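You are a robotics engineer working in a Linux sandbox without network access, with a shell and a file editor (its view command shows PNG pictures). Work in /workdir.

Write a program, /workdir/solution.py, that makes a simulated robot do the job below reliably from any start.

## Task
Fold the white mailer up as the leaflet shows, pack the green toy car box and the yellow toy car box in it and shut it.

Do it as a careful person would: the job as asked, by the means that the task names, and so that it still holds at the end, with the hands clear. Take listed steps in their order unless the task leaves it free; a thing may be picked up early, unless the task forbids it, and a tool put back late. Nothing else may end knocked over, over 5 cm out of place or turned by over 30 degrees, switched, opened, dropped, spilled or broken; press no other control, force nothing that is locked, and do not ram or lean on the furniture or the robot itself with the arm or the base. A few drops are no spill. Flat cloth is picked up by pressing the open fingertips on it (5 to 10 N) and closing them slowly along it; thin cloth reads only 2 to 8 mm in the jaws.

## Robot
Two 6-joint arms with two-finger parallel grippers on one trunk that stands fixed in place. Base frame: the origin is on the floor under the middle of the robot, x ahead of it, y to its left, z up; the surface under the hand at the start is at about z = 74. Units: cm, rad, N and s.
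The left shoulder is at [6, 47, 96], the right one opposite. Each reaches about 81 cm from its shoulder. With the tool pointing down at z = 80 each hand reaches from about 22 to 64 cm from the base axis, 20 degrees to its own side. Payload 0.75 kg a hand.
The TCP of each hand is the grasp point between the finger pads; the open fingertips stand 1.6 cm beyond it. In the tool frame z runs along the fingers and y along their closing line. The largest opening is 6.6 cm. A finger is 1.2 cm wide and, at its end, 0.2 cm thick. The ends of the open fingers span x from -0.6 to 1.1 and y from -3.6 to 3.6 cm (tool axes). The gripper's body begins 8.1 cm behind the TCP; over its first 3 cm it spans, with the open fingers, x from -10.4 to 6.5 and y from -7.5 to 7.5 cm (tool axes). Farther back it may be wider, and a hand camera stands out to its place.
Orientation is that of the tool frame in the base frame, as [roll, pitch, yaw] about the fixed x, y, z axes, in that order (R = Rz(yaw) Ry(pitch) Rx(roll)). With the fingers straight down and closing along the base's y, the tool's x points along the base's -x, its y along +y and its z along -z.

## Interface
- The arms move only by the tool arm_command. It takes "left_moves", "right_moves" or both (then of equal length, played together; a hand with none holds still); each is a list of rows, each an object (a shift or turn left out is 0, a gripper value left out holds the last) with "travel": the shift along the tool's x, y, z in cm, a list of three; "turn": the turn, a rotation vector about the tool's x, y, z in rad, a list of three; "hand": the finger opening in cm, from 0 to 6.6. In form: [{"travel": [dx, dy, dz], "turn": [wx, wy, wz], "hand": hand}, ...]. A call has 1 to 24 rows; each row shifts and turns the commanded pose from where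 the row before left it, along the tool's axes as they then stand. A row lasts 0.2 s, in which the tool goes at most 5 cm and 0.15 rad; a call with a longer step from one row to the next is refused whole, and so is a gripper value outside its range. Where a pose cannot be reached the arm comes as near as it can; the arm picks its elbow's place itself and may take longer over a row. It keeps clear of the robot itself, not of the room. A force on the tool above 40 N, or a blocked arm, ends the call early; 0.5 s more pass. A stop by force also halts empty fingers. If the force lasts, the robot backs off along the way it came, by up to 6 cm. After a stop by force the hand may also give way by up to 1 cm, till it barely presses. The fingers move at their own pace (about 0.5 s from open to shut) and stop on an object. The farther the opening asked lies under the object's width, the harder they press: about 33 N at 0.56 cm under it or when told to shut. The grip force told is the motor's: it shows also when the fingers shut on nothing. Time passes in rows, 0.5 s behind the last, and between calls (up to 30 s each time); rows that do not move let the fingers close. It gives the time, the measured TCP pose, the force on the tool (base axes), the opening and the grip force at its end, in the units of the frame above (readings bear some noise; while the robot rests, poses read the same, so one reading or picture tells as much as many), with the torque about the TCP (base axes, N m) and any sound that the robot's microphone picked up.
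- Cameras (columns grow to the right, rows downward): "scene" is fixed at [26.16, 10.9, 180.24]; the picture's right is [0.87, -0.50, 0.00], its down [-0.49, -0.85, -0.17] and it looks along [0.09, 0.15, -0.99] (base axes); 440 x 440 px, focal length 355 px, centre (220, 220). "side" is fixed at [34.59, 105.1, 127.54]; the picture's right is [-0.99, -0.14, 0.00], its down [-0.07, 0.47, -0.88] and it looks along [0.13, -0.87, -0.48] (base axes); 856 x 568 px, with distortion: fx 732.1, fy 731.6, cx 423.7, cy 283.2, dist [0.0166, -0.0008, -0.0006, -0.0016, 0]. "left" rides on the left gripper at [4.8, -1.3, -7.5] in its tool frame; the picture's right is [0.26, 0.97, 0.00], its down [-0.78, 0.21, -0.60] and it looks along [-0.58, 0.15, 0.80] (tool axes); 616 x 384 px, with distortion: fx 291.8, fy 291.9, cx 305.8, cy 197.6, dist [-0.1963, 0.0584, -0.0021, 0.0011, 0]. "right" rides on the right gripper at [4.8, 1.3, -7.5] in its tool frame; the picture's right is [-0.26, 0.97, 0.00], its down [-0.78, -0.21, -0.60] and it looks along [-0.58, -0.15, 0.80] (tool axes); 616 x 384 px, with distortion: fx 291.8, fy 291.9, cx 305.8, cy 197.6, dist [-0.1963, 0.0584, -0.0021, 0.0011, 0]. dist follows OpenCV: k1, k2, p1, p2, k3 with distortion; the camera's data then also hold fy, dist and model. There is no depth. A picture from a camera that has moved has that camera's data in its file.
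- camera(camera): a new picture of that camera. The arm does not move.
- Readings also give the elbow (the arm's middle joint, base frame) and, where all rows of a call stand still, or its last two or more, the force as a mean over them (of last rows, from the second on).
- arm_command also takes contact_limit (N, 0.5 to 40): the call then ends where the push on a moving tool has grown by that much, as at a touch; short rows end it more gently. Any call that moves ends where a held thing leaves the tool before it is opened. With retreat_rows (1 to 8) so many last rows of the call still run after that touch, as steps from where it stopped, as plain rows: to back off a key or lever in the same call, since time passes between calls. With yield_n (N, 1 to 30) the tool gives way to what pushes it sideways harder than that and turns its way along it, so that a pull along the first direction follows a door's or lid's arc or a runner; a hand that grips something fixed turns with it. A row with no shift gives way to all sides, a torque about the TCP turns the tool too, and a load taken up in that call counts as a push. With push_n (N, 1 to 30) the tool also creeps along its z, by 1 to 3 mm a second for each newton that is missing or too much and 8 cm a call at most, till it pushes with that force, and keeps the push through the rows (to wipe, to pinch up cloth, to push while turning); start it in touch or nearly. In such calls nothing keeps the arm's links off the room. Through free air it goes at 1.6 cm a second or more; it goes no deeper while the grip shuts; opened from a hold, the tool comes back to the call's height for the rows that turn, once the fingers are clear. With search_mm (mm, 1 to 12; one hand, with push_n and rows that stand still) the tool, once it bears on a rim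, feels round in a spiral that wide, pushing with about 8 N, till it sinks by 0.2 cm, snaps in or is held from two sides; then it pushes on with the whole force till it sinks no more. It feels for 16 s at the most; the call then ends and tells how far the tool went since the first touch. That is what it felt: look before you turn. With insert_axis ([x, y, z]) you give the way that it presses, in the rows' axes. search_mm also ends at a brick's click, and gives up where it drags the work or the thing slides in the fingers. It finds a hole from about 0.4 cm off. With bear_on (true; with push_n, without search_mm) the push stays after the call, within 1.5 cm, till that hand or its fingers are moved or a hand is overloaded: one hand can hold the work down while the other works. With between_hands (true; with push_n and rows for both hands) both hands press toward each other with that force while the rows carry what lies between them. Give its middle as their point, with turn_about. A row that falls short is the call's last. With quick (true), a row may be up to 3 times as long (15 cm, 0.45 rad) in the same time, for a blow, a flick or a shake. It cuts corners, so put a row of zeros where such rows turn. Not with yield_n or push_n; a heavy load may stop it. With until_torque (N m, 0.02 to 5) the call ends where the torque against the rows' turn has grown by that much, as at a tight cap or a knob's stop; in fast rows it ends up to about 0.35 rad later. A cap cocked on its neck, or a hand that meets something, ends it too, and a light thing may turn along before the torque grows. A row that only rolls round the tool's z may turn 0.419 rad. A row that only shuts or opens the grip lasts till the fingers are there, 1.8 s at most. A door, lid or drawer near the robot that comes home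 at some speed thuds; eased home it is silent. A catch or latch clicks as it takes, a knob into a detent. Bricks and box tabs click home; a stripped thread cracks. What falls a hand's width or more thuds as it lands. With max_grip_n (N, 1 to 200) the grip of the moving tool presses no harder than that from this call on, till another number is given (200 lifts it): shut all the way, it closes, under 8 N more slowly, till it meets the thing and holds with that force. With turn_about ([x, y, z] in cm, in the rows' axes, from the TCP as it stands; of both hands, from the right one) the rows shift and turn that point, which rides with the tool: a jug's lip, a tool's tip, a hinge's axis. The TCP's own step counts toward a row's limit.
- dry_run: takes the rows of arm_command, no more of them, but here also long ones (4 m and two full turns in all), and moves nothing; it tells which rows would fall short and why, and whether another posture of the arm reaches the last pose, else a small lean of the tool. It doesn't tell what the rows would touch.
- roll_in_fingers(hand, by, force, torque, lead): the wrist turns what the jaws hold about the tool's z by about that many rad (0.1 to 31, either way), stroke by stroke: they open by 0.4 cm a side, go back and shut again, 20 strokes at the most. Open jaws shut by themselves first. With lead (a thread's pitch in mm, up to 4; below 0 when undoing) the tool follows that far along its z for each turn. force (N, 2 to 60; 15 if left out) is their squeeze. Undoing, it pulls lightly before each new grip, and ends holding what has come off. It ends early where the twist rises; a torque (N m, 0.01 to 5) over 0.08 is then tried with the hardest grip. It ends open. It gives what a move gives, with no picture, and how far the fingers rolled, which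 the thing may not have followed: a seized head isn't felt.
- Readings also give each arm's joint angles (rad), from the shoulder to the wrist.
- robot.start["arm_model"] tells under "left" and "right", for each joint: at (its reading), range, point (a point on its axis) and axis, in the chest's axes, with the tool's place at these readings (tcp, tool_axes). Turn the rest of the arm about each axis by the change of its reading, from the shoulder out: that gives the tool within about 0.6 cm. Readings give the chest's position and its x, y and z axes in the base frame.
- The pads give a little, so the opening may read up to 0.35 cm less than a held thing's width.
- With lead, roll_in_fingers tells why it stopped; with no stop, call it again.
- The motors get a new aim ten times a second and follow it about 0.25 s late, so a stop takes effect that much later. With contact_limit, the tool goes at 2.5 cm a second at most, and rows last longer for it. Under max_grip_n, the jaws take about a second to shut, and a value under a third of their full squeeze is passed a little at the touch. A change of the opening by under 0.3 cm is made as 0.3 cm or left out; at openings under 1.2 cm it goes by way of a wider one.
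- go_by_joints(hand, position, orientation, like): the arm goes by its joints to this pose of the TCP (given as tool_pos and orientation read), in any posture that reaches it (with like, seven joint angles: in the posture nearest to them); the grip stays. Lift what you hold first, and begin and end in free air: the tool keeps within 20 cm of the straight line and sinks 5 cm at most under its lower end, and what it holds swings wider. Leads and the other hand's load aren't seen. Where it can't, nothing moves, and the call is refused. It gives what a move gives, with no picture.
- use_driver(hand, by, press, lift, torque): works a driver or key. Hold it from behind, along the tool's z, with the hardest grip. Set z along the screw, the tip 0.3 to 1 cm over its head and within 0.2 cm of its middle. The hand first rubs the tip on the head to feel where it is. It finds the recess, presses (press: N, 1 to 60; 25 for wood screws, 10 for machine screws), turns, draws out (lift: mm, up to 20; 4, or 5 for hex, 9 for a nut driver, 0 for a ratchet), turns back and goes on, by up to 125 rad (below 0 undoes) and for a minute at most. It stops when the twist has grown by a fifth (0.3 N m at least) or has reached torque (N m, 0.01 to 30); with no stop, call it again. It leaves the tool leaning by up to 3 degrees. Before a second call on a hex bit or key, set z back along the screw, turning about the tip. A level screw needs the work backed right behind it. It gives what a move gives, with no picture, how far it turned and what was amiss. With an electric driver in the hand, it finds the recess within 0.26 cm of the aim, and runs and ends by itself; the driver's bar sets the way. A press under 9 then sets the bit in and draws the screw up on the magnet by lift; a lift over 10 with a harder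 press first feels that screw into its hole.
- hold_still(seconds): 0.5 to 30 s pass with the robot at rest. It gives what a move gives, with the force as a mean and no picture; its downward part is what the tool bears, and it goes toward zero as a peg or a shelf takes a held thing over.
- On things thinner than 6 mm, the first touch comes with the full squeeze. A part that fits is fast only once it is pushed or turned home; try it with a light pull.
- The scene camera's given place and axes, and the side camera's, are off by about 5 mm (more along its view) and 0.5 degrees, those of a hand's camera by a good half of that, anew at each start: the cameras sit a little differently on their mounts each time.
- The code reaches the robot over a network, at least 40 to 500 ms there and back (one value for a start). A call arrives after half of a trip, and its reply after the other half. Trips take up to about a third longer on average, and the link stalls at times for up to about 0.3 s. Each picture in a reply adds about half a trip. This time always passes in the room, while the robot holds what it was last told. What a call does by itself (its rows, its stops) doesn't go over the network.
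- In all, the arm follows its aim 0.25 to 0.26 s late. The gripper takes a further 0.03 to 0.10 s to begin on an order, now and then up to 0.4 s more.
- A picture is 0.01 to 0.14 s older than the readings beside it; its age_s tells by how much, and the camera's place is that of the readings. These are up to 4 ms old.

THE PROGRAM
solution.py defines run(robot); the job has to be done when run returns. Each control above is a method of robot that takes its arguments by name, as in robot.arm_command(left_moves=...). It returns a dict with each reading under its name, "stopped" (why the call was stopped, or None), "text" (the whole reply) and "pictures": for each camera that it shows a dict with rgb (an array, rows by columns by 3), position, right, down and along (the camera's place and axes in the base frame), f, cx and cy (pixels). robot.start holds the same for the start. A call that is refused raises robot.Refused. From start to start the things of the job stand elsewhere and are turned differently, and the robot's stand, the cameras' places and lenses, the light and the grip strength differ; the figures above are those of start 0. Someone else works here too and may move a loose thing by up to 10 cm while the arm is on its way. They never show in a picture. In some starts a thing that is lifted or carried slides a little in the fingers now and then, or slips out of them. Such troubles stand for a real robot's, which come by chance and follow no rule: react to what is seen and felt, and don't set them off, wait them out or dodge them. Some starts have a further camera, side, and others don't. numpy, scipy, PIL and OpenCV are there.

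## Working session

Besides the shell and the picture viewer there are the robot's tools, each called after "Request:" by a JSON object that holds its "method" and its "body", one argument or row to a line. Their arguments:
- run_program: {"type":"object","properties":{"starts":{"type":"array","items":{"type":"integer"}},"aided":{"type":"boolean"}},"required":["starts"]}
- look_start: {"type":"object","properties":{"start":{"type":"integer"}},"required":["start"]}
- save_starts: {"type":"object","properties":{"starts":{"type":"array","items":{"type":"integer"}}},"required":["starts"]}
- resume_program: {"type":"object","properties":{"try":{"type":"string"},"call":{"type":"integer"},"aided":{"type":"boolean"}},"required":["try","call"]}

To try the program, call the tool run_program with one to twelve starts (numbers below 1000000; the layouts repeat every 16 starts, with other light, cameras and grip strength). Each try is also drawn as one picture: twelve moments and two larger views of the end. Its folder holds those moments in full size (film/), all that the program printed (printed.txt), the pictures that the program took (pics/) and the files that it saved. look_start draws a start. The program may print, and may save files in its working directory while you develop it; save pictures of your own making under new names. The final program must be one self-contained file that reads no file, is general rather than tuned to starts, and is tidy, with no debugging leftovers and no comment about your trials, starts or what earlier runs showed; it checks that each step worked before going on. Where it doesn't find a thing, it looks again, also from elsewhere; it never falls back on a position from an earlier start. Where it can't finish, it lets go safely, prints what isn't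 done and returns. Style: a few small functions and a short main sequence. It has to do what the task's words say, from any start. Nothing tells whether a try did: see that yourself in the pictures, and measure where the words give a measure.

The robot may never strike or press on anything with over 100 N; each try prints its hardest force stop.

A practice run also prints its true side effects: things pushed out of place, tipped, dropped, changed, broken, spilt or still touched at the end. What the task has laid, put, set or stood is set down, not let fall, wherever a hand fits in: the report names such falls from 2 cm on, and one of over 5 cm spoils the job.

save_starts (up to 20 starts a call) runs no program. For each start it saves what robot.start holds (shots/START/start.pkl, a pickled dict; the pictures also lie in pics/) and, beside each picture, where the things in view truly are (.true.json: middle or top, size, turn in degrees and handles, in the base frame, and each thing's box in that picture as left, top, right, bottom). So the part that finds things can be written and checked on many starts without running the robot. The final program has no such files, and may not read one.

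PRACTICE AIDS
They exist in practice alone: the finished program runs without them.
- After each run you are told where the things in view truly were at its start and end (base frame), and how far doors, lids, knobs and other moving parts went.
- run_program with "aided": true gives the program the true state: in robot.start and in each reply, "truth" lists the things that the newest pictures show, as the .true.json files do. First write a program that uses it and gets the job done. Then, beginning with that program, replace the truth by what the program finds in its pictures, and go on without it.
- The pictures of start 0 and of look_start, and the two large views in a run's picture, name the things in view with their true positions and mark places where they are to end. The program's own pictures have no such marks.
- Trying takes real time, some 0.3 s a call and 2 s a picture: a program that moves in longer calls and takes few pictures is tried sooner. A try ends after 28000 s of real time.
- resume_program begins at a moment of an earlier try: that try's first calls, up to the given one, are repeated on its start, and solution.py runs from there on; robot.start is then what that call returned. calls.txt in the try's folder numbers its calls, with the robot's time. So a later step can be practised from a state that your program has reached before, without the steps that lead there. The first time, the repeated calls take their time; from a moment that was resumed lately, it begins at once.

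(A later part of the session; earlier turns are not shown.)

```bash
cd /workdir && cat src/d_mailer.py; cat dev/dv.py; cat dev/build.sh; cat dev/t_slide.py
```

```text
WORK = np.array([37.2, 5.0, -90.0])                     # where both arms reach all of the mailer
STANDING = WORK + [1.3, 0, 0], [1.8, 1.5, 4]            # the same with its walls up, and how far it may be off
SHUTTING = np.array([37.2, 2.0, -90.0])                 # nearer to the right arm, which shuts the lid
LOOSE = [name for name in NAMES[1:] if "top" not in name and "inner" not in name]


def evidence(views, place, folds):
    return sum(view.evidence(Shape(Frame(*place), folds)) for view in views)


def track(view, place, folds):
    """The place that best explains a scene view: the last one, adjusted, or one found by a search."""
    found = place
    for _ in range(2):
        found = search(view, found, folds, found[2] + np.arange(-36, 37, 4))
    near, far = (fit([view], [(0, 0)], start, folds, [], (7, 4, 2))[0] for start in (place, found))
    return far if evidence([view], far, folds) > evidence([view], near, folds) + 4 else near


def explain(views, place, folds, scans):
    """Fit a guess to views, the scene's first; each scan lists folds to be tried. Gives evidence, place and folds."""
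    views = [copy(view) for view in views]
    for scan in scans:
        folds = max(({**folds, **tried} for tried in scan), key=partial(evidence, views, place))
    slacks, flaps = [(0, 0)] + [(0.4, 0.15)] * (len(views) - 1), [name for name in LOOSE if name in folds]
    place, folds = fit(views, slacks, place, folds, flaps, (4, 3, 2))
    return evidence(views, place, folds), place, folds


class Mailer:
    """Where the mailer lies, how far each of its flaps is folded and what is in it, as last seen."""

    def __init__(self, rig):
        self.rig, self.place, self.folds, self.contents = rig, WORK, {}, set()

    @property
    def frame(self):
        return Frame(*self.place)

    @property
    def shape(self):
        return Shape(self.frame, self.folds)

    def locate(self):
        """Search the whole table for the flat blank, with the hands out of the way."""
        for u in (31, 36, 26):
            stand_clear(self.rig, u)
            view = self.rig.look()
            place = search(view, self.place, self.folds, np.arange(-270, 90, 4))
            self.place, _ = fit([view], [(0.1, 0.7)], place, self.folds, [], (6, 3, 2))
            score, _ = view.score(self.shape)
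            if len(score) > 150 and score.mean() > 0.2:
                self.rig.scene_pose = view.R, view.eye
                return
        raise Failure("the mailer was not found")

    def confirm(self):
        """Make sure, before a hand comes down, that the mailer still lies where it was."""
        view = self.rig.look()
        place = track(view, self.place, self.folds)
        better = evidence([view], place, self.folds) > evidence([view], self.place, self.folds) + 4
        if better and (np.abs(place - self.place) > [1, 1, 4]).any():
            raise Failure("the mailer has moved")

    def inspect(self, expected, *scans):
        """Look at the mailer from above and, with the hands' cameras, from both sides."""
        rig = self.rig
        beside = {arm: Frame(*WORK, arm.side).pose([23, 0.5, 12], down(20), X, OPEN) for arm in rig.arms}
        rig.travel(beside, clear=9, exact=False)
        self.measure([rig.look(arm) for arm in (None, *rig.arms)], expected, scans)

    def measure(self, views, expected, scans):
        """From above, a shift of the mailer looks much like a lean of its lid, so the fit begins at several places."""
        hoped = {**self.folds, **expected}
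        guesses = [(track(views[0], self.place, folds), folds) for folds in (hoped, self.folds)]
        place, _ = max(guesses, key=lambda guess: evidence(views, *guess))
        back = Frame(*place).axes[:, 1]
        fits = [explain(views, place + shift * back, hoped, scans) for shift in (0, -0.8, 0.8)]
        _, self.place, self.folds = max(fits, key=lambda result: result[0])

    def angle(self, name):
        return self.folds.get(name, 0.0)

    def lies_at(self, place, slack):
        return bool((np.abs(self.place - place) < slack).all())


def stand_clear(rig, u=31, cameras=(Y, -Y)):
    """Both hands go to the sides, high up, with the least turn of the wrist."""
    def aside(arm):
        poses = [Frame(*WORK, arm.side).pose([u, 6, 24], down(18, -90), camera, OPEN) for camera in cameras]
        return min(poses, key=lambda pose: np.abs(arm.joints_for(pose, POSTURE) - arm.aimed).max())

    rig.swing({arm: aside(arm) for arm in rig.arms})


# ---------------------------------------------------------------- calibration

SURVEY = [  # fingertips, fingers and camera of the poses from which a hand sees the flat blank
    ([11, -3, 13], down(8), -Y),
    ([13, 3, 13], down(20), X),
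    ([20, 0, 13], down(68, -10), Z),
    ([10, 6, 14], down(42), -X),
    ([10, 7, 12], down(18, -40), Y),
    ([12, 8, 9], down(50, -8), Y),
    ([11, -3, 7], down(48, 5), -Y),
    ([13, -6, 10], down(22, -95), X - 0.5 * Y),
]


def sight_blank(view, place):
    """Find the pose of a hand's camera from the flat blank; False if the blank is not made out."""
    shape = Shape(Frame(*place), {})
    _, _, pixel, normal, wood = view.edges(shape)
    shifts = np.mgrid[-56:57:4, -56:57:4].reshape(2, -1).T
    pale = np.where(view.hidden > 0, np.nan, view.pale)
    probe = lambda k: view.sample(pale, shifts[:, None] + (pixel + k * normal)[wood])
    right, below = shifts[sum(np.nansum(np.clip(probe(-k) - probe(k), -0.2, 0.2), 1) for k in (4, 9, 15)).argmax()]
    view.R = view.R @ spin(np.array([below, -right, 0]) / view.focal[0] / 1.1)
    fit([view], [(8, 4)], place, {}, [], (18, 12, 8, 5, 3, 2), place_slack=0)
    score, _ = view.score(shape)
    return (score > 0).sum() > 70 and score.mean() > 0.12


def adjust(rig, sightings):
    """Fit the errors of the joint readings, of the cameras' mounts and of the scene camera to the sightings."""
    pivot = np.array([37, 10, TABLE])
    slack = np.r_[np.tile(np.r_[np.radians([3.0] * 6 + [0.35] * 3), [0.3] * 3], 2), np.radians(0.6), 1.2, 1.2, 0.05]

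    def errors(z):
        x, rows = z * slack, []
        for arm, own in zip(rig.arms, x[:24].reshape(2, 12)):
            arm.offset, arm.mount = own[:6], own[6:]
        twist = spin(x[24] * Z)
        for arm, q, seen_axes, seen_place in sightings:
            (axes, place), tip = arm.lens(q), arm.true_pose(q).tip
            swing = twist @ seen_axes @ axes.T
            seen_tip = pivot + twist @ (seen_place - pivot) + x[25:] + swing @ (tip - place)
            rows += [(seen_tip - tip) / 0.1, rotvec(swing) / 0.005]
        return np.r_[np.arcsinh(np.ravel(rows) / 2) * 2, z]

    z = least_squares(errors, np.zeros(len(slack))).x
    errors(z)
    x = z * slack
    moved = lambda R, p: (spin(x[24] * Z) @ R, pivot + spin(x[24] * Z) @ (p - pivot) + x[25:])
    rig.scene_pose = moved(*rig.scene_pose)
    sightings[:] = [(arm, q, *moved(R, p)) for arm, q, R, p in sightings]


def calibrate(rig, mailer, poses, sightings):
    """Look at the blank with both hands from these poses; sightings count only if it has stayed in place."""
    for _ in range(3):
        place, new = mailer.place, []
        frame = Frame(WORK[0], np.clip(place[1], 5, 10), WORK[2])
        for pose in poses:
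            rig.swing({arm: frame.seen_by(arm).pose(*pose, OPEN) for arm in rig.arms})
            views = {arm: rig.look(arm) for arm in rig.arms}
            new += [(arm, arm.q, view.R, view.eye) for arm, view in views.items() if sight_blank(view, place)]
        mailer.locate()
        if np.abs(mailer.place - place).max() < 0.4 and all(sum(row[0] is arm for row in new) > 1 for arm in rig.arms):
            sightings += new
            adjust(rig, sightings)
            return mailer.locate()
    raise Failure("the hands' cameras did not make out the mailer")


# ---------------------------------------------------------------- bringing the blank to the middle

def drag_blank(mailer, goal, push=16.0):
    """Slide the mailer toward a place with shut fingers pressed on it: one hand fetches it, two turn it."""
    rig, place = mailer.rig, mailer.place
    if mailer.angle("back wall") < 20 and (abs(place[1] - goal[1]) > 6 or place[0] > 39):
        spots, goal = {rig.left if place[1] > goal[1] - 4 else rig.right: 0}, [36, goal[1], place[2]]
    else:
        spots = dict.fromkeys(rig.arms, 12.5)
    ways = {}
    for arm, u in spots.items():
        work = Frame(*WORK, arm.side)
        tips = np.array([Frame(*stage, arm.side)([u, 0, CARD]) for stage in np.linspace(place, goal, 8)])
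        R = aim(work.axes @ down(25), -work.axes[:, 1])
        forces = [push * (0.38 * unit(step) - Z) for step in np.gradient(tips, axis=0)]
        ways[arm] = [Pose(tip, R, 0.0, force) for tip, force in zip(tips, forces)]
    rig.travel({arm: Pose(way[0].tip + 1.5 * Z, way[0].R, 0.0) for arm, way in ways.items()}, clear=8)
    rig.move({arm: way[0]._replace(force=-push * Z) for arm, way in ways.items()}, speed=2)
    rig.move(ways, speed=6)
    rig.move({arm: [Pose(arm.now.tip + rise * Z, arm.now.R) for rise in (0, 6)] for arm in ways})
"""dev helpers on top of src/*.py"""
import sys,os,re,pickle,glob,json,traceback,builtins
for _f in sorted(glob.glob('/workdir/src/[a-y]_*.py')): exec(compile(open(_f).read(),_f,'exec'))
QUIET=[0]; MOCK=[0]; SIDE_PARTS="outer wall", "wall top", "inner wall"
def print(*a,**k):
    if MOCK[0]: return
    if QUIET[0]:
        with open('dev.txt','a') as o: builtins.print(*a,**k,file=o)
    else: builtins.print(*a,**k)
np.set_printoptions(precision=2,suppress=True,linewidth=200)
def site(frames=None): return '>'.join(f'{f.name}:{f.lineno}' for f in frames or traceback.extract_stack() if re.search(r'src/[d-g]_',f.filename))
def tfolds(T):
    if isinstance(T,list): T={t['name'].replace('white mailer ',''):t for t in T}
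    K={k.replace('lid wing','wing').replace('tuck flap','tuck'):t['now'] for k,t in T.items() if 'now' in t}
    if 'white mailer' in T and 'yaw' in T['white mailer']:
        v=turn(Z,T['white mailer']['yaw'])[:,1]
        def ang(k,out):
            a=np.array(T[k]['axis']); a=a*(1 if abs(a[2])>.3 and a[2]>0 or abs(a[2])<=.3 and a@v*out*(1 if T[k]['pivot'][2]<76 and (np.array(T[k]['pivot'])-T['white mailer']['centre'])@v*out>5.4 else -1)>0 else -1)
            return float(np.degrees(np.arctan2(a[2],a@v*out)))
        for h in('left','right'):
            for e,out in(('front',-1),('back',1)):
                if f'{h} {e} ear' in T and f'{e} wall' not in K: K[f'{e} wall']=ang(f'{h} {e} ear',out)
        for h in('left','right'):
            if f'{h} lid wing' in T and 'lid' not in K and 'back wall' in K: K['lid']=(ang(f'{h} lid wing',1)-K['back wall']+90)%360-90
    return K
class Counter:
    def __init__(s,robot): s.r=robot; s.n=0; s.K={}; s.T={}; s.start=robot.start; s.Refused=robot.Refused; s.m=None
    def __getattr__(s,k):
        f=getattr(s.r,k)
        def g(**kw):
            r=f(**kw); s.n+=1
            if MOCK[0]: return r
            if 'truth' in r and r.get('pictures'):
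                s.truth=r['truth']; s.K.update(tfolds(s.truth)); s.T.update({t['name'].replace('white mailer ',''):t for t in s.truth})
            with open('log.pkl','ab') as o: pickle.dump(dict(n=s.n,kind=k,kw=kw,r={a:b for a,b in r.items() if a!='pictures'},site=site(),place=s.m.place,K=dict(s.K),arms={a.name:(a.offset,a.aimed,a.push) for a in s.m.rig.arms}),o)
            extra=[l[:150] for l in r.get('text','').split('\n') if l and not re.match(r'(t:|left_|right_|chest|stops so|left joints|right joints)',l)] if k!='camera' else []
            if extra: print(s.n,'>>',site(),extra)
            return r
        return g
def readlog(run):
    L=[]
    with open(sorted(glob.glob(f'/workdir/runs/{run}*'))[0]+'/log.pkl','rb') as f:
        while True:
            try: L.append(pickle.load(f))
            except EOFError: return L
AB={n:''.join(w[0] for w in n.split())+('g' if 'wing' in n else '') for n in PANELS}
_measure=Mailer.measure
def measure(s,views,expected,scans):
    before=s.place.copy(),dict(s.folds); _measure(s,views,expected,scans); c=s.rig.robot
    if MOCK[0]: return
    tp=np.array([*c.T['white mailer']['centre'][:2],c.T['white mailer']['yaw']]) if c.T else s.place
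    with open('views.pkl','ab') as o: pickle.dump((c.n,[(v.raw,v.R,v.eye,v.hidden) for v in views],expected,scans,before,tp,dict(c.K)),o)
    K=c.K or s.folds; told=s.__dict__.setdefault('told',{}); err=lambda k:s.angle(k)-K[k]; e=(s.place-tp+[0,0,180])%[999,999,360]; e=np.r_[(s.place-tp)[:2],e[2]-180]
    print(c.n,'SEEN',tp.round(1),e.round(1) if np.abs(e/[.5,.5,1.5]).max()>1 else '',' '.join(f"{AB[k]}{a:.0f}"+(f"{err(k):+.0f}" if abs(err(k))>4.5 else '') for k,a in K.items() if abs(a-told.get(k,0))>3 or (any(k in x[0] for x in scans) and abs(err(k))>4.5)))
    told.update(K)
Mailer.measure=measure
_view=View.__init__
def view(s,picture,*a): _view(s,picture,*a); s.raw=picture
View.__init__=view
_flick=flick
def flick(rig,arm,holder,at,crease,width,*a):
    r=_flick(rig,arm,holder,at,crease,width,*a); c=rig.robot
    if c.T:
        c.camera(camera=arm.name); k={6.01:'front wall',4.91:'right back ear',8.81:arm.name+' inner wall'}[width]
        print(c.n,'FLICK',AB[k],round(c.K.get(k,-99)),round(c.K.get(arm.name+' wall top',0)),(r[0].at-crease.at).round(2),r[1])
    return r
_back=back_off
def back_off(rig):
    print(rig.robot.n,'BACKOFF',site(traceback.extract_tb(sys.exc_info()[2]))); _back(rig)
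SHORT='survey1 parkg parky fetch survey2 front back rears lears rraise rside lraise lside green yellow lwing rwing shut'.split()
def setup(robot,resume=None):
    c=Counter(robot); QUIET[0]=1; st=None
    if resume:
        st=pickle.load(open(glob.glob(f'/workdir/runs/{resume[0]}*')[0]+f'/state/{resume[1]}.pkl','rb'))
        c.n=st['n']; c.start=st['start']; c.K=st.get('K',{})
    b=Rig(c); m=c.m=Mailer(b); robot.rig=b; robot.m=m
    if st:
        for a in b.arms: a.__dict__.update(st[a.name])
        m.place,m.folds,b.scene_pose,m.contents=st['mailer']
    return b,m
def mark(b,m,name):
    if MOCK[0]: return
    r=b.robot.hold_still(seconds=0.5); [a.read(r) for a in b.arms]; os.makedirs('state',exist_ok=True)
    pickle.dump(dict(n=b.robot.n,start=dict(b.robot.start),K=b.robot.K,mailer=(m.place,m.folds,b.scene_pose,m.contents),left=b.left.__dict__,right=b.right.__dict__),open(f'state/{name}.pkl','wb'))
    print('MARK',name,b.robot.n)
def drive(robot,resume=None,until=None):
    go_on(*setup(robot,resume),resume and resume[1],until)
def go_on(b,m,after,until=None):
    S=dict(zip(SHORT,plan_job(m)))
    for k in SHORT[SHORT.index(after)+1 if after else 0:]:
        try: carry_out(b,S[k])
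        except Failure as e:
            print('FAILED',k,e); builtins.print('FAILED',k,e); back_off(b); return
        mark(b,m,k)
        if k==until: break
def rejoin(robot,resume):
    """state from a mark, arms as they are now"""
    b,m=setup(robot,resume)
    for a in b.arms: a.read(robot.start); a.resync()
    return b,m
def show(b,m,arm,tag,*names):
    c=b.robot; c.camera(camera=arm.name); F=m.frame.seen_by(arm); R=F.axes.T@arm.now.R[:,2]
    print(c.n,tag,F.local(arm.now.tip),f'lean {np.degrees(np.arctan2(-R[0],-R[2])):.0f} w{arm.width:.2f} g{arm.squeeze:.0f} F',(arm.force@F.axes).round(),[round(c.K.get(k,-99),1) for k in names or [f'{arm.name} {p}' for p in SIDE_PARTS]],'clicks',b.clicks)

def _spy(name):
    f=globals()[name]
    def g(rig,arm,*a):
        r=f(rig,arm,*a); c=rig.robot
        if c.T and not MOCK[0]: show(rig,c.m,arm,name,*[f'{arm.name} {p}' for p in SIDE_PARTS],'front wall','back wall')
        return r
    globals()[name]=g
for _n in('raise_side','roll_side','close_side','press_side'): _spy(_n)
#!/bin/bash
cd /workdir; cat src/[a-h]_*.py > solution.py
python - <<'P'
import re,ast,collections
s=open('/workdir/solution.py').read(); t=ast.parse(s)
names=collections.Counter(re.findall(r'[A-Za-z_]\w*',s))
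print('once:',[n for n in {x.name for x in ast.walk(t) if isinstance(x,(ast.FunctionDef,ast.ClassDef))}|{x.id for x in ast.walk(t) if isinstance(x,ast.Name) and isinstance(x.ctx,ast.Store)}|{x.attr for x in ast.walk(t) if isinstance(x,ast.Attribute) and isinstance(x.ctx,ast.Store)}|{a.asname or a.name for x in ast.walk(t) if isinstance(x,(ast.Import,ast.ImportFrom)) for a in x.names} if names[n]==1])
L=s.split('\n'); print(len(L),'lines; over 120:',[(i+1,len(l)) for i,l in enumerate(L) if len(l)>120])
P
import sys; sys.path.insert(0,'/workdir/dev')
from dv import *
def run(robot):
    b,m=rejoin(robot,('067_start41','rwing'))
    m.place=np.array([37.9,2.3,-89.4]); m.folds.update(lid=3.0,tuck=52.0,**{'front wall':90,'back wall':89})
    m.inspect({**ERECT, "lid": 90, "tuck": 90}, sweep("lid", -6, 93, 3), sweep("tuck", 0, 110, 5))
    print(m.place,m.folds['lid'],m.folds['tuck'])
    centre(m,SHUTTING,[1.6,1.5,3]); print(m.place)
    for p in ([33,7,-110.],[36,-1,-72.]):
        slide_by_wall(m,nearer_arm(b,m.place+5*Y),np.array(p)); m.inspect({},*WALLS); print(m.place)
        centre(m,SHUTTING,[1.6,1.5,3]); print(m.place)
```

```bash
cd /workdir && cat src/e_fold.py
```

```text
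# ---------------------------------------------------------------- folding

class Crease(namedtuple("Crease", "at out up length")):
    """A fold line through `at`; its flap lies along `out` and folds toward `up`."""

    def along(self, angle):
        return np.cos(np.radians(angle)) * self.out + np.sin(np.radians(angle)) * self.up

    def point(self, angle, radius, behind=0.0):
        return self.at + radius * self.along(angle) - behind * self.along(angle + 90)

    def resistance(self, angle, radius):
        """The push that holds the flap at an angle."""
        bend = np.radians(min(angle, 17 + (angle - 17) / 3))
        return 1.5 * self.length * bend / radius * self.along(angle + 90)


def steps(start, end, step=10):
    return np.linspace(start, end, int(np.ceil(abs(end - start) / step)) + 1)[1:]


def ramp(x, xs, ys):
    return float(np.interp(x, xs, ys))


class Holder:
    """Shut fingers that pin the card to the table and push back against the other hand."""

    def __init__(self, mailer, arm, u, v, lean, push=22.0, camera=-Y, clear=5, rise=2.0, look=True):
        self.rig, self.frame, self.arm, self.rise = mailer.rig, mailer.frame, arm, rise
        at = lambda w, force=None: self.frame.seen_by(arm).pose([u, v, w], down(lean), camera, force=force)
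        self.pose = at(CARD + 0.05, -push * Z)
        self.rig.travel({arm: at(1.2)}, clear, before_descent=mailer.confirm if look else None)
        self.rig.move({arm: self.pose}, speed=2)

    def against(self, arm, path, speed):
        back = lambda pose: self.pose.force - (0 if pose.force is None else 0.7 * pose.force * [1, 1, 0])
        self.rig.move({arm: path, self.arm: [self.pose._replace(force=back(pose)) for pose in path]}, speed=speed)

    def leave(self):
        self.rig.move({self.arm: self.pose._replace(force=-3 * Z)})
        tip, R = self.arm.now[:2]
        away = tip + self.rise * Z - 12 * unit(R[:, 2] * [1, 1, 0])
        self.rig.move({self.arm: [Pose(tip + 0.3 * Z - (self.rise - 2) * R[:, 2], R), Pose(away, R)]})


def hold_inside(mailer, arm):
    camera = Y + 0.5 * X
    mailer.rig.travel({arm: mailer.frame.seen_by(arm).pose([9, -3, 9], down(20), camera)}, clear=9, exact=False)
    return Holder(mailer, arm, 1.5, -1.3, 20, camera=camera, clear=9, rise=9.5)


def flick(rig, arm, holder, at, crease, width, preload, lift=60):
    """Raise a flap that lies flat; gives its crease as felt, and whether the edge slipped off the finger.

    One open finger is set on the table and drawn against the flap's free edge, carries the edge up
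    by friction and lets it go, so that the flap stands off the table.
    """
    foot, out = crease.at * [1, 1, 0] + width * crease.out, crease.out
    felt = lambda: (arm.now.tip - at(foot).tip) @ holder.frame.seen_by(arm).axes
    rig.travel({arm: at(foot + 0.9 * out + 3 * Z)}, clear=8)
    rig.move({arm: at(foot + 0.9 * out + 0.8 * Z)}, speed=5)
    rig.move({arm: at(foot + 0.9 * out, -4 * Z)}, speed=2)
    floor = np.clip(felt()[2], -0.4, 0.4) * Z
    holder.against(arm, [at(foot + floor, -4 * out - 6 * Z), at(foot + floor, -preload * out - 5 * Z)], speed=2)
    arc = crease._replace(at=crease.at + floor + np.clip(felt() @ out, -0.5, 0.5) * out)
    rise = [at(arc.point(a, width - 0.1, 0.1), -preload * arc.along(a)) for a in (0.47 * lift, lift)]
    holder.against(arm, rise, speed=20)
    slipped = felt() @ out < -0.62 * width
    holder.against(arm, [at(arc.point(lift, width + 0.8)), at(arc.point(0.6 * lift, width + 1.8))], speed=8)
    return arc, slipped


def push_path(at, crease, width, start, end, reach=1.5):
    """The finger gets in behind a flap that stands off the table and pushes it on."""
    path = []
    for angle in steps(start, end):
        radius = width - ramp(angle, [0, 50], [0.1, reach])
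        force = crease.resistance(angle, radius) - ramp(angle, [10, 50], [4, 0]) * crease.along(angle)
        path.append(at(crease.point(angle, radius, 0.14), force, angle))
    return path


def fold_front_wall(mailer):
    """Card springs back, so this wall, like each flap, is folded far past upright."""
    rig, arm, width = mailer.rig, mailer.rig.right, 6.01
    side = mailer.frame.seen_by(arm)
    holder = Holder(mailer, rig.left, -0.5, 4, 42)
    at = lambda point, force=None, a=0: side.pose(point, down(ramp(a, [30, 120], [9, 24]), -90), X, OPEN, -Y, force)
    wall = Crease(np.array([4, -5.4, 0.14]), -Y, Z, 17)
    if mailer.angle("front wall") < 20:
        (wall, slipped), angle = flick(rig, arm, holder, at, wall, width, 14), 163
        if slipped:
            raise Failure("the wall's edge slipped off the finger")
    else:
        angle = 167
        rig.travel({arm: at(wall.point(36, width + 1.8))}, clear=8)
    rig.move({arm: [at(wall.point(15, width + 1.2)), at(wall.point(3, width + 0.9))]}, speed=6)
    path = push_path(at, wall, width, 0, angle)
    holder.against(arm, [at(wall.point(3, width), 3 * Y)] + path, speed=6)
    rig.insist(arm, path[-1])
    away = [at(wall.point(80, radius), a=100) for radius in (4.5, 9)]
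    holder.against(arm, push_path(at, wall, width, angle, 110) + away, speed=8)
    holder.leave()


def on_ear(side, wall, angle, grip=0.0, shift=0 * X, force=None):
    """Jaws on the back wall's ear, with the wall at an angle."""
    bend, slant = (ramp(angle, [0, 45, 90, 120, 150], ys) for ys in ([50, 36, 4, -27, -49], [0, 22, 33, 21, -3]))
    ear, held = (Crease(wall.point(a, 4.2), X, wall.along(a + 90), 5.6) for a in (angle, min(angle, 150)))
    upright = wall.along(min(angle, 150))
    fingers = -np.cos(np.radians(slant)) * held.along(bend) - np.sin(np.radians(slant)) * upright
    return side.pose(ear.point(bend, 1.7, 0.14) + shift, fingers, -upright, grip, held.along(bend - 90), force)


def take_ear(mailer, start):
    """Take the back wall's right ear between the jaws; gives the wall's crease as felt."""
    rig, arm = mailer.rig, mailer.rig.right
    side, wall = mailer.frame.seen_by(arm), Crease(np.array([8.49, 5.4, 0.14]), Y, Z, 17)
    if start > 0:
        rig.travel({arm: on_ear(side, wall, start, 5, 6 * X + Z)}, clear=9, before_descent=mailer.confirm)
        rig.move({arm: [on_ear(side, wall, start, grip) for grip in (5, 1.3)]}, speed=4)
        rig.grip(arm, 0, 25)
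    else:
        holder = Holder(mailer, rig.left, 1, 8.4, 40)
        at = lambda point, force=None: side.pose(point, down(15), -Y, OPEN, X, force)
        ear, _ = flick(rig, arm, holder, at, Crease(np.array([8.49, 8.4, 0.14]), X, Z, 5.6), 4.91, 11)
        wall = wall._replace(at=ear.at - 3 * Y)
        jaws = lambda grip, *shift: on_ear(side, wall, 0, grip, np.array(shift))
        rig.move({arm: [jaws(4, 4.6, -0.8, 1), jaws(4, 4.4, -0.8, -1.1)]}, speed=8)
        holder.against(arm, [jaws(4, 1.8, -0.6, -1.1), jaws(4, 0, 0, 0), jaws(1.3, 0, 0, 0)], speed=4)
        rig.grip(arm, 0, 25)
        holder.leave()
    if not 0.08 < arm.width < 0.6:
        raise Failure("the ear is not between the jaws")
    return wall


def fold_back_wall(mailer, angle=158):
    """Turn the back wall by its ear; the holding hand changes its place before the lid comes over."""
    rig, arm = mailer.rig, mailer.rig.right
    start = mailer.angle("back wall") * (mailer.angle("back wall") > 12)
    side, wall = mailer.frame.seen_by(arm), take_ear(mailer, start)
    eased = lambda a, b: [on_ear(side, wall, a) for a in steps(a, b)]

    def turned(a, b, press):
        force = lambda a: wall.resistance(a, 4.2) - ramp(a, [50, 90, 120, 153], press) * wall.along(a)
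        return [on_ear(side, wall, a, force=force(a)) for a in steps(a, b)]

    if start < 45:
        holder = Holder(mailer, rig.left, 2, -2.3, 42, push=25, camera=Y, look=False)
        holder.against(arm, turned(start, 85, [2, 2, 2, 2]) + eased(85, 45), speed=6)
        holder.leave()
    holder = Holder(mailer, rig.left, 14.2, -1, 42, look=False)
    path = turned(max(start, 45), angle, [3, 12, 9, 2])
    holder.against(arm, path, speed=6)
    rig.insist(arm, path[-1])
    holder.against(arm, eased(angle, 88), speed=6)
    rig.grip(arm, 2.5)
    rig.move({arm: on_ear(side, wall, 88, 2.5, 6 * X + 2 * Z)})
    holder.leave()


def fold_ear(rig, arm, holder, end, angle=163):
    """Sweep the front (end = -1) or back (1) ear in with shut fingers.

    They pass low under the lid's wing at the back, and start close to the wall at the front, where the ear is bent out.
    """
    side = holder.frame.seen_by(arm)
    ear = Crease(np.array([8.49, 5.6 * end, 1.3]), X, -end * Y, 5.6)

    def at(point, a=0, force=None):
        fingers = down(ramp(a, [-100, -15], [27, 50]), ramp(a, [60, 140], [0, -12 * end]))
        return side.pose(point, fingers, Y if end > 0 else 0.5 * Z - Y, force=force)

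    def swept(a):
        point = ear.point(a, ramp(a, [-100, -15], [4, 3.3]), 0.27 + 0.5 * abs(np.cos(np.radians(a))))
        return at(point + ramp(a, [-100, -15], [1.3, 0]) * Z, a, ear.resistance(max(a, 0), 3.3))

    entry = [at([16.5, 12.5, 4.3]), at([11, 12.5, 1.3])] if end > 0 else [at([5.8, -10, w], -110) for w in (8, 2.6)]
    path = [swept(a) for a in steps(-15 if end > 0 else -105, angle, 15)]
    rig.travel({arm: entry[0]}, clear=8)
    holder.against(arm, entry[1:] + path, speed=8)
    rig.insist(arm, path[-1])
    holder.against(arm, path[-2:-7:-1] + [at([18, 2 * end, 4])], speed=8)


class WallHolder(Holder):
    """Jaws that hold the front wall upright, so that its ear stops the side wall."""

    def __init__(self, mailer, arm):
        self.rig, self.frame, self.arm = mailer.rig, mailer.frame, arm
        self.pose = self.at(1, -5.3, 3)._replace(force=-10 * Z)
        self.rig.travel({arm: self.at(4, -6.4, 9, OPEN)}, clear=9, before_descent=mailer.confirm)
        self.rig.move({arm: [self.at(1, -6.4, 3), self.at(1, -5.6, 3, 1.5)]}, speed=6)
        self.rig.grip(arm, 0)
        if not 0.08 < arm.width < 0.8:
            raise Failure("the front wall is not between the jaws")
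        self.rig.move({arm: self.pose}, speed=3)

    def at(self, u, v, w, grip=None):
        return self.frame.seen_by(self.arm).pose([u, v, w], turn(X, -2) @ down(28), -X, grip)

    def leave(self):
        self.rig.move({self.arm: self.at(1, -5.4, 3)})
        self.rig.grip(self.arm, 3.5)
        self.rig.move({self.arm: [self.at(4, -5.8, 9), self.at(13, -5, 15)]})


def on_lid(mailer, arm, u=1.5, height=15.2, grip=None, force=None):
    """Jaws across the open lid and its tuck flap, from above."""
    tilt = mailer.angle("back wall") + 0.6 * mailer.angle("lid") - 90
    point = np.array([u, 5.4, 0]) + height * turn(X, tilt) @ Z
    return mailer.frame.seen_by(arm).pose(point, turn(X, 0.4 * tilt) @ down(42), -X, grip, None, force)


def take_lid(mailer, arm, look=True):
    """Take the open lid and hold it upright, which also holds the mailer in its place."""
    rig, at = mailer.rig, partial(on_lid, mailer, arm)
    rig.travel({arm: at(13, 19, OPEN)}, clear=16, before_descent=mailer.confirm if look else None)
    rig.move({arm: [at(6, 18), at(grip=5), at(grip=1.5)]}, speed=6)
    rig.grip(arm, 0)
    if not 0.08 < arm.width < 1.0:
        raise Failure("the lid is not between the jaws")
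    mailer.folds.update({"back wall": 87.0, "lid": 0.0})
    rig.move({arm: at(force=-6 * Z)}, speed=3)


def leave_lid(mailer, arm, place):
    """Slide the mailer to a place by its lid and let go."""
    at, mailer.place = partial(on_lid, mailer, arm), place
    mailer.rig.move({arm: at()}, speed=4)
    mailer.rig.grip(arm, 4.5)
    mailer.rig.move({arm: [at(6, 18), at(16, 19)]})


OUTER_WALL = Crease(np.array([8.83, 0, 0.14]), X, Z, 11)


def raise_side(rig, arm, holder, effort):
    """Lift a side's whole flap, so that its three creases all begin to give."""
    side = holder.frame.seen_by(arm)
    at = lambda point, force=None, a=0: side.pose(point, down(ramp(a, [30, 120], [12, 24])), -Y, OPEN, X, force)
    arc, _ = flick(rig, arm, holder, at, OUTER_WALL._replace(at=np.array([12.5, -0.5, 0.14])), 8.81, 9 + effort, 40)
    flap = arc._replace(at=arc.at - 3.67 * X)
    rig.move({arm: [at(flap.point(8, 14)), at(flap.point(1.5, 13.4))]}, speed=6)
    path = push_path(at, flap, 12.48, 0, 80)
    holder.against(arm, [at(flap.point(1.5, 12.48), -2 * X)] + path, speed=8)
    holder.against(arm, path[-2:-5:-1] + [at(flap.point(40, 15), a=80)], speed=10)


def on_side(side, point, lean, grip, force=None, finger=-X):
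    """Jaws across a side wall, with the inner finger (or another) at a point."""
    v, forward = ramp(lean, [5, 16], [-0.75, -2.4]), ramp(lean, [5, 16, 30], [17, 13, 10])
    pose = side.pose(np.array(point) + v * Y, turn(Y, lean) @ turn(X, forward) @ -Z, -Y, grip or 0, finger, force)
    return pose._replace(grip=grip)


def on_inner_wall(outer, roll, reach):
    """A point `reach` from the inner wall's hinge, with the outer wall and the roll over it at these angles."""
    hinge = OUTER_WALL.point(outer, 6.12) + 0.66 * OUTER_WALL.along(outer + roll / 2)
    return OUTER_WALL._replace(at=hinge).point(outer + roll, reach, 0.14)


def astride_side(side, roll, reach, height):
    """One fingertip on the inner wall, the other backing the upright outer wall."""
    a, b = on_inner_wall(88.5, roll, reach), OUTER_WALL.point(88.5, height, 0.14)
    return on_side(side, a, np.degrees(np.arctan2(a[2] - b[2], b[0] - a[0])), np.linalg.norm(a - b), -Z)


ROLL = [  # outer wall, roll and reach on the inner wall; the hand's lean and opening
    (20, 20, 4.3, 40, 0), (30, 30, 3.9, 40, 0), (45, 32, 3.6, 43, 3),
    (62, 34, 3.3, 45, 4.4), (78, 42, 3.0, 45, 4.6), (86, 58, 2.3, 47, 4.4),
]


def roll_side(rig, arm, holder, rolled):
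    """Stand the outer wall against the ears and roll the inner wall over them, unless it is rolled already."""
    side = holder.frame.seen_by(arm)
    rig.travel({arm: on_side(side, [24, 0, 11], 30, 0)}, clear=11)
    if rolled:
        path = [on_side(side, [u, 0, 4], 48, OPEN, finger=X) for u in (19, 9.4)]
    else:
        rig.move({arm: on_side(side, [23, 0, 2], 40, 0)})
        path = [on_side(side, [20, 0, 3.5], 40, 0)]
        path += [on_side(side, on_inner_wall(*row[:3]), *row[3:], force=-X) for row in ROLL]
    holder.against(arm, path, speed=6)
    holder.against(arm, [astride_side(side, 76, 1.4, 5), astride_side(side, 90, 1.6, 4.9)], speed=3)


def close_side(rig, arm, side):
    """Pinch the inner wall against the outer one and slide down on them, which leads the tabs into their slots."""
    jaws, clicks = partial(on_side, side, finger=X), rig.clicks
    path = [astride_side(side, *row) for row in ((102, 2.2, 4.4), (114, 3, 3.6), (126, 3.7, 2.7), (138, 4.2, 2))]
    rig.move({arm: path + [jaws([9, 0, 1.9], 12, 4, -2 * Z), jaws([9, 0, 1.6], 2, 4, -2 * Z)]}, speed=3)
    for lean, grip in ((-1, 3.4), (-3, 2.8), (-2, 2.2), (0, 1.7)):
        rig.move({arm: jaws([9, 0, 1.6], lean, grip)}, speed=2)
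    for squeeze in (11, 13, 16):
        rig.move({arm: jaws([9, 0, 1.7], 3, 1.3)}, speed=2)
        rig.grip(arm, 0, squeeze)
        if arm.width > 1.5:
            continue
        wall = side.local(arm.now.tip)[0] + arm.width / 2
        for w, lean, push in ((1.4, 3, 15), (1.1, 0, 21), (0.8, -3, 23), (1.2, 0, 2)):
            if rig.clicks < clicks + 2 or push == 2:
                rig.move({arm: jaws([wall - 0.45, 0, w], lean, None, -push * Z)}, speed=1)
        if rig.clicks > clicks:
            break
    if not 0.6 < arm.width < 1.1:
        raise Failure("the inner wall did not come against the outer wall")
    return rig.clicks - clicks


def press_side(rig, arm, side, clicks):
    """Press a side wall's top level, and on until both of its tabs have clicked home."""
    wall, wanted = side.local(arm.now.tip)[0], rig.clicks + 2 - clicks
    over = lambda inward, w, grip=0.35, force=None: on_side(side, [wall - inward, -0.9, w], 0, grip, force, 0 * X)
    rig.grip(arm, 2.8)
    rig.move({arm: [over(0.1, 3.5, 2.8), over(0.1, 7.8, 2.8)]}, speed=8)
    rig.move({arm: over(0.1, 7.3)}, speed=2)
    if arm.width > 0.6:
        raise Failure("the side wall does not stay down")
    for count, (inward, push) in enumerate(((0.1, 20), (0.35, 20), (0.55, 20), (0.2, 24))):
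        if count < 3 or rig.clicks < wanted:
            rig.move({arm: [over(inward, 7), over(inward, 6.5), over(inward, 6.4, force=-push * Z)]}, speed=2)
            rig.move({arm: [over(inward, 6.4, force=-2 * Z), over(inward, 7.3)]}, speed=2)
    rig.move({arm: [over(0, 8.5), over(-9, 10, 0)]}, speed=8)
```

```bash
cd /workdir && ls runs/073_start72 runs/073_start72/film | head -40; cat runs/073_start72/printed.txt; tail -n 130 runs/073_start72/calls.txt | cut -c1-200 | head -70; grep -n "CAR =\|FREE_TABLE" src/*.py; sed -n '/^def find_car/,/^def paint_inside/p' src/c_sight.py
```

```text
runs/073_start72:
calls.txt
film
film.png
pics
printed.txt
solution.py

runs/073_start72/film:
00_0s.png
01_83s.png
02_282s.png
03_470s.png
04_641s.png
05_826s.png
06_1050s.png
07_1114s.png
08_1180s.png
09_1245s.png
10_1356s.png
11_1411s.png
pack the green toy car box: a move was cut short (out of reach)
pack the green toy car box: the green toy car box was not found
pack the green toy car box: a move was cut short (out of reach)
pack the green toy car box: a move was cut short (out of reach)
pack the green toy car box: a move was cut short (out of reach)
pack the green toy car box: a move was cut short (out of reach)
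pack the green toy car box: a move was cut short (out of reach)
Stopped: no success in 7 attempts. Not done: pack the green toy car box; pack the yellow toy car box; fold the lid's left wing in; fold the lid's right wing in; shut the lid.
522 1157.7 s arm_command
523 1158.6 s arm_command
524 1159.5 s arm_command
525 1160.4 s arm_command
526 1161.9 s arm_command
527 1163.9 s arm_command
528 1164.8 s arm_command
529 1167.0 s arm_command
530 1172.3 s arm_command
531 1177.4 s arm_command
532 1179.7 s arm_command
533 1179.8 s camera
534 1180.1 s camera
535 1180.4 s camera
536 1183.7 s arm_command
537 1188.0 s arm_command
538 1190.1 s arm_command
539 1190.3 s camera
540 1191.5 s arm_command
541 1194.0 s arm_command
542 1194.2 s camera
543 1196.9 s arm_command
544 1197.1 s camera
545 1197.4 s camera
546 1197.7 s camera
547 1200.0 s arm_command
548 1205.5 s arm_command
549 1207.2 s arm_command
550 1212.5 s arm_command
551 1213.4 s arm_command
552 1214.3 s arm_command
553 1215.2 s arm_command
554 1216.4 s arm_command
555 1218.5 s arm_command
556 1219.4 s arm_command
557 1221.4 s arm_command
558 1226.7 s arm_command
559 1231.8 s arm_command
560 1234.2 s arm_command
561 1234.3 s camera
562 1234.6 s camera
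563 1234.9 s camera
564 1238.2 s arm_command
565 1242.5 s arm_command
566 1244.5 s arm_command
567 1244.7 s camera
568 1246.0 s arm_command
569 1248.5 s arm_command
570 1248.6 s camera
571 1251.3 s arm_command
572 1251.6 s camera
573 1252.0 s camera
574 1252.3 s camera
575 1254.6 s arm_command
576 1260.3 s arm_command
577 1262.0 s arm_command
578 1267.5 s arm_command
579 1268.4 s arm_command
580 1269.3 s arm_command
581 1270.8 s arm_command
582 1272.9 s arm_command
583 1273.8 s arm_command
584 1275.9 s arm_command
585 1281.4 s arm_command
586 1286.5 s arm_command
587 1288.8 s arm_command
588 1289.0 s camera
589 1289.4 s camera
590 1289.7 s camera
591 1293.2 s arm_command
src/c_sight.py:6:FREE_TABLE = (17.5, 65.0), (-45.0, 66.0)
src/c_sight.py:11:    low, high = np.transpose(FREE_TABLE)
src/c_sight.py:204:    x, y = (np.arange(low, high, cell) for low, high in FREE_TABLE)
src/c_sight.py:225:        found.append((best, FREE_TABLE[0][0] + row * cell, FREE_TABLE[1][0] + column * cell, yaw))
src/c_sight.py:248:    points = np.argwhere(paint_map(view, colour, cell, height)[0]) * cell + np.array(FREE_TABLE)[:, 0]
src/c_sight.py:261:        points = cells * cell + np.array(FREE_TABLE)[:, 0]
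def find_car(view, colour, floor=0.0, cell=0.12):
    """Place (x, y, yaw of its length) of a toy car box that lies `floor` above the table, or None."""
    height, square = TABLE + floor + CAR[2], lambda size: np.ones((size, size), np.uint8)
    paint, unseen = (mask.astype(np.uint8) for mask in paint_map(view, colour, cell, height))
    paint, unseen = cv2.morphologyEx(paint, cv2.MORPH_OPEN, square(2)), cv2.dilate(unseen, square(5), borderValue=1)
    _, blobs, stats, _ = cv2.connectedComponentsWithStats(cv2.dilate(paint, square(23)))
    ways, found = np.array([turn(Z, a)[:2, 0] for a in range(0, 360, 10)]), []
    for blob in np.flatnonzero(stats[1:, cv2.CC_STAT_AREA] * cell ** 2 > 22) + 1:
        cells = np.argwhere((blobs == blob) & (paint > 0))
        points = cells * cell + np.array(FREE_TABLE)[:, 0]
        reach, middle = (points @ ways.T).max(0), points.mean(0)
        free = unseen[tuple(cells[(points @ ways.T).argmax(0)].T)] == 0

        def errors(place):
            corners = view.on_plane(Frame(*place)(CUBE * CAR / 2 + (floor + CAR[2] / 2) * Z), height)
            beyond = (corners[:, :2] @ ways.T).max(0) - reach
            return np.where(free, beyond, np.minimum(beyond, 0))

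        if free.mean() > 0.45:
            best = min((least_squares(errors, [*middle, yaw], x_scale=[1, 1, 10], loss="soft_l1", f_scale=0.15)
                        for yaw in (0, 60, 120)), key=lambda result: result.cost)
            pixel = np.linalg.norm([*middle, height] - view.eye) / view.focal[0]
            if on_free_table(best.x):
                found.append((np.abs(best.fun[free]).mean() / (0.3 + 2.8 * pixel), list(best.x)))
    return np.array(min(found)[1]) if found and min(found)[0] < 1 else None
```

View /workdir/runs/073_start72/film.png

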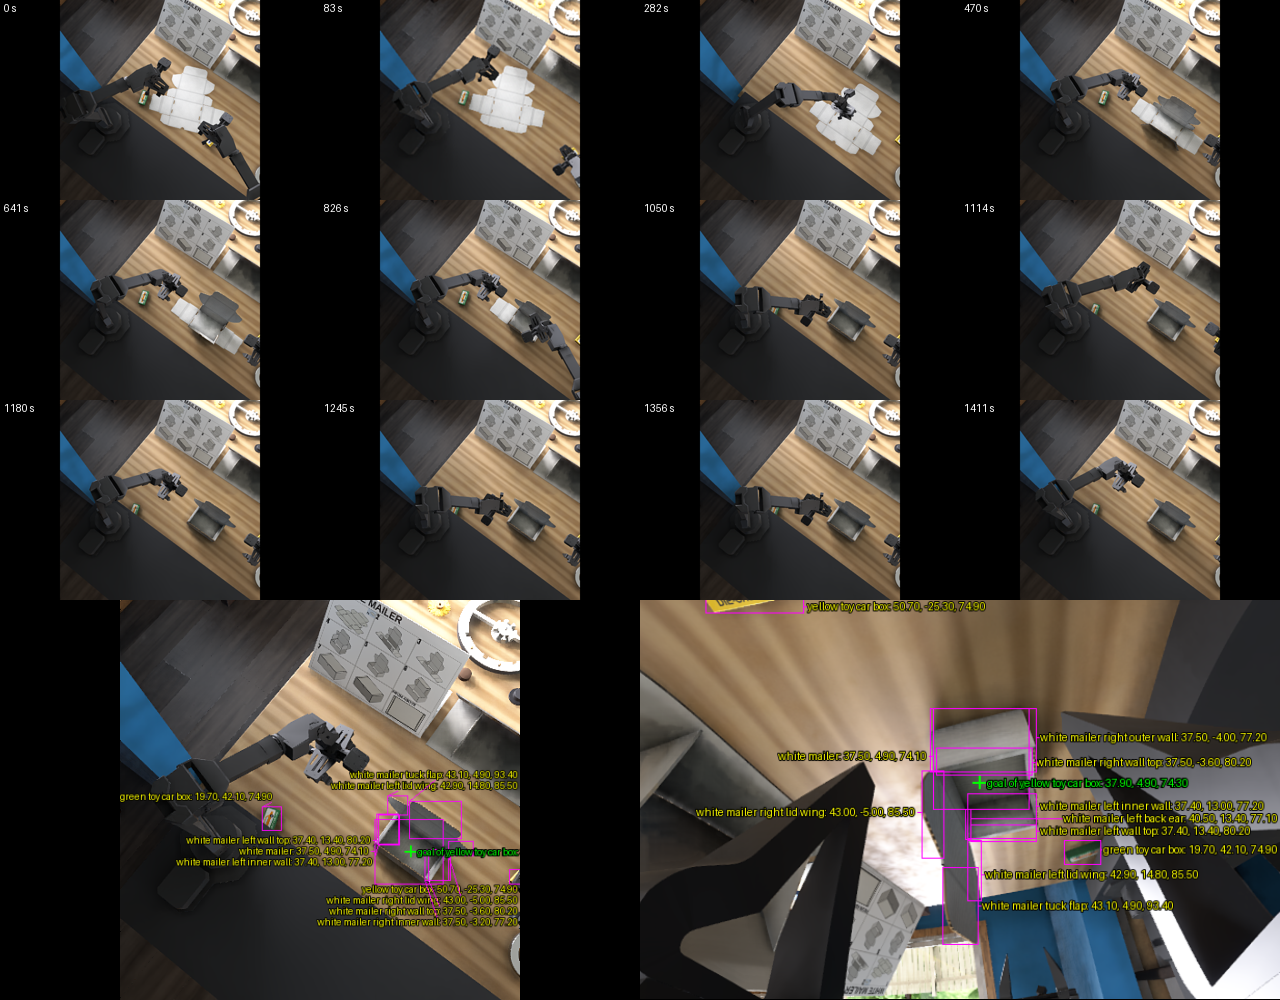

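```bash
cd /workdir && tail -n 5 runs/073_start72/calls.txt; ls runs/073_start72/pics | tail -40; cat src/b_model.py; sed -n 1,20p src/c_sight.py; cat dev/reach.py | head -40
```

```text
647 1402.5 s camera
648 1405.7 s arm_command
649 1407.8 s arm_command
650 1408.7 s arm_command
651 1410.8 s arm_command
616_right.json
616_right.png
630_scene.json
630_scene.png
631_left.json
631_left.png
632_right.json
632_right.png
636_scene.json
636_scene.png
639_left.json
639_left.png
641_scene.json
641_scene.png
642_left.json
642_left.png
643_right.json
643_right.png
658_scene.json
658_scene.png
659_left.json
659_left.png
660_right.json
660_right.png
664_scene.json
664_scene.png
668_left.json
668_left.png
670_scene.json
670_scene.png
671_left.json
671_left.png
672_right.json
672_right.png
687_scene.json
687_scene.png
688_left.json
688_left.png
689_right.json
689_right.png


# ---------------------------------------------------------------- the mailer

CARD = 0.28
Panel = namedtuple("Panel", "parent hinge out outline")


def cut_pattern():
    """Each panel of the flat blank: what it hangs on, where, which way it lies, and its outline."""
    both = lambda half: half + [(-u, v) for u, v in half[::-1]]
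    along = lambda half: half + [(u, -v) for u, v in half[::-1]]
    ear = [(8.49, 5.6), (12.92, 5.6), (13.4, 6.05), (13.4, 9.62), (10.9, 11.04), (8.49, 11.2)]
    wing = [(7.7, 11.7), (9.0, 11.95), (10.3, 12.8), (11.6, 14.2), (12.86, 16.15), (12.86, 19.42), (7.7, 21.22)]
    inner = along([(15.61, 5.06), (21.31, 4.78), (21.31, 3.7), (21.6, 3.6), (21.6, 1.9), (21.31, 1.8)])
    panels = {
        "base": Panel(None, 0, X, both([(8.83, -5.4), (8.83, 5.4)])),
        "front wall": Panel("base", 5.4, -Y, both([(0.55, -10.5), (1.08, -11.41), (8.49, -11.41), (8.49, -5.4)])),
        "back wall": Panel("base", 5.4, Y, both([(8.49, 5.4), (8.49, 11.5)])),
        "lid": Panel("back wall", 11.5, Y, both([(7.7, 11.5), (7.7, 21.9)])),
        "tuck": Panel("lid", 21.9, Y, both([(7.24, 21.9), (7.24, 25.4), (6.94, 26.32), (6.24, 27.09), (5.25, 27.43)])),
    }
    for hand, side in (("right", 1), ("left", -1)):
        for name, parent, hinge, outline in [
            ("front ear", "front wall", 8.49, [(u, -v) for u, v in ear]),
            ("back ear", "back wall", 8.49, ear),
            ("wing", "lid", 7.7, wing),
            ("outer wall", "base", 8.83, along([(8.83, 5.49), (14.95, 5.49)])),
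            ("wall top", f"{hand} outer wall", 14.95, along([(14.95, 5.09), (15.61, 5.06)])),
            ("inner wall", f"{hand} wall top", 15.61, inner),
        ]:
            panels[f"{hand} {name}"] = Panel(parent, hinge, side * X, [(side * u, v) for u, v in outline])
    return panels


PANELS = cut_pattern()


def place_panels(folds):
    """Rotation and shift of each panel in the mailer's axes, for fold angles in degrees."""
    placed = {"base": (np.eye(3), np.zeros(3))}
    for name, panel in list(PANELS.items())[1:]:
        R, shift = placed[panel.parent]
        pivot, fold = panel.hinge * panel.out + CARD / 2 * Z, turn(np.cross(panel.out, Z), folds.get(name, 0.0))
        placed[name] = R @ fold, shift + R @ (pivot - fold @ pivot)
    return placed


# ---------------------------------------------------------------- seeing

NAMES = list(PANELS)
FREE_TABLE = (17.5, 65.0), (-45.0, 66.0)
CELL = 0.05


def on_free_table(points):
    low, high = np.transpose(FREE_TABLE)
    return ((points[..., :2] > low) & (points[..., :2] < high)).all(-1)


def pattern_cells(points):
    return np.clip((np.asarray(points)[..., :2] + 30) / CELL, 0, 1199)


def pattern_map():
    """The number of the panel at each place of the flat blank."""
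"""Monte-Carlo of joint margins per call site: reach.py seeds"""
import sys; sys.path.insert(0,'/workdir/dev')
import mock
from mock import *
R={}
def cmd(s,left_moves=None,right_moves=None,**kw):
    s.n+=1; w=None
    for h,m in(('left',left_moves),('right',right_moves)):
        for row in m or []:
            q=row.get('_q',s.q[h]); d=np.abs(q-s.q[h]).max(); s.q[h]=q; s.w[h]=row.get('hand',s.w[h]); mg=np.minimum(q-JOINT_LOW,JOINT_HIGH-q); mg[2]=min(mg[2],q[2]-.4)
            for k,v in(('q%d'%mg.argmin(),mg.min()-.12),('jump',.35-d)):
                if v<0:
                    w=w or '>'.join(f'{f.name}:{f.lineno}' for f in traceback.extract_stack() if re.search(r'src/[d-g]_',f.filename))
                    R.setdefault((w,h[0],k),{}).setdefault(s.key,[]).append(v)
    return s.reply()
Mock.arm_command=cmd
for seed in eval(sys.argv[1]):
    Mock.key=seed; simulate(seed%16,seed)
for k,v in R.items(): print(*k,len(v),round(min(min(x) for x in v.values()),2))
```

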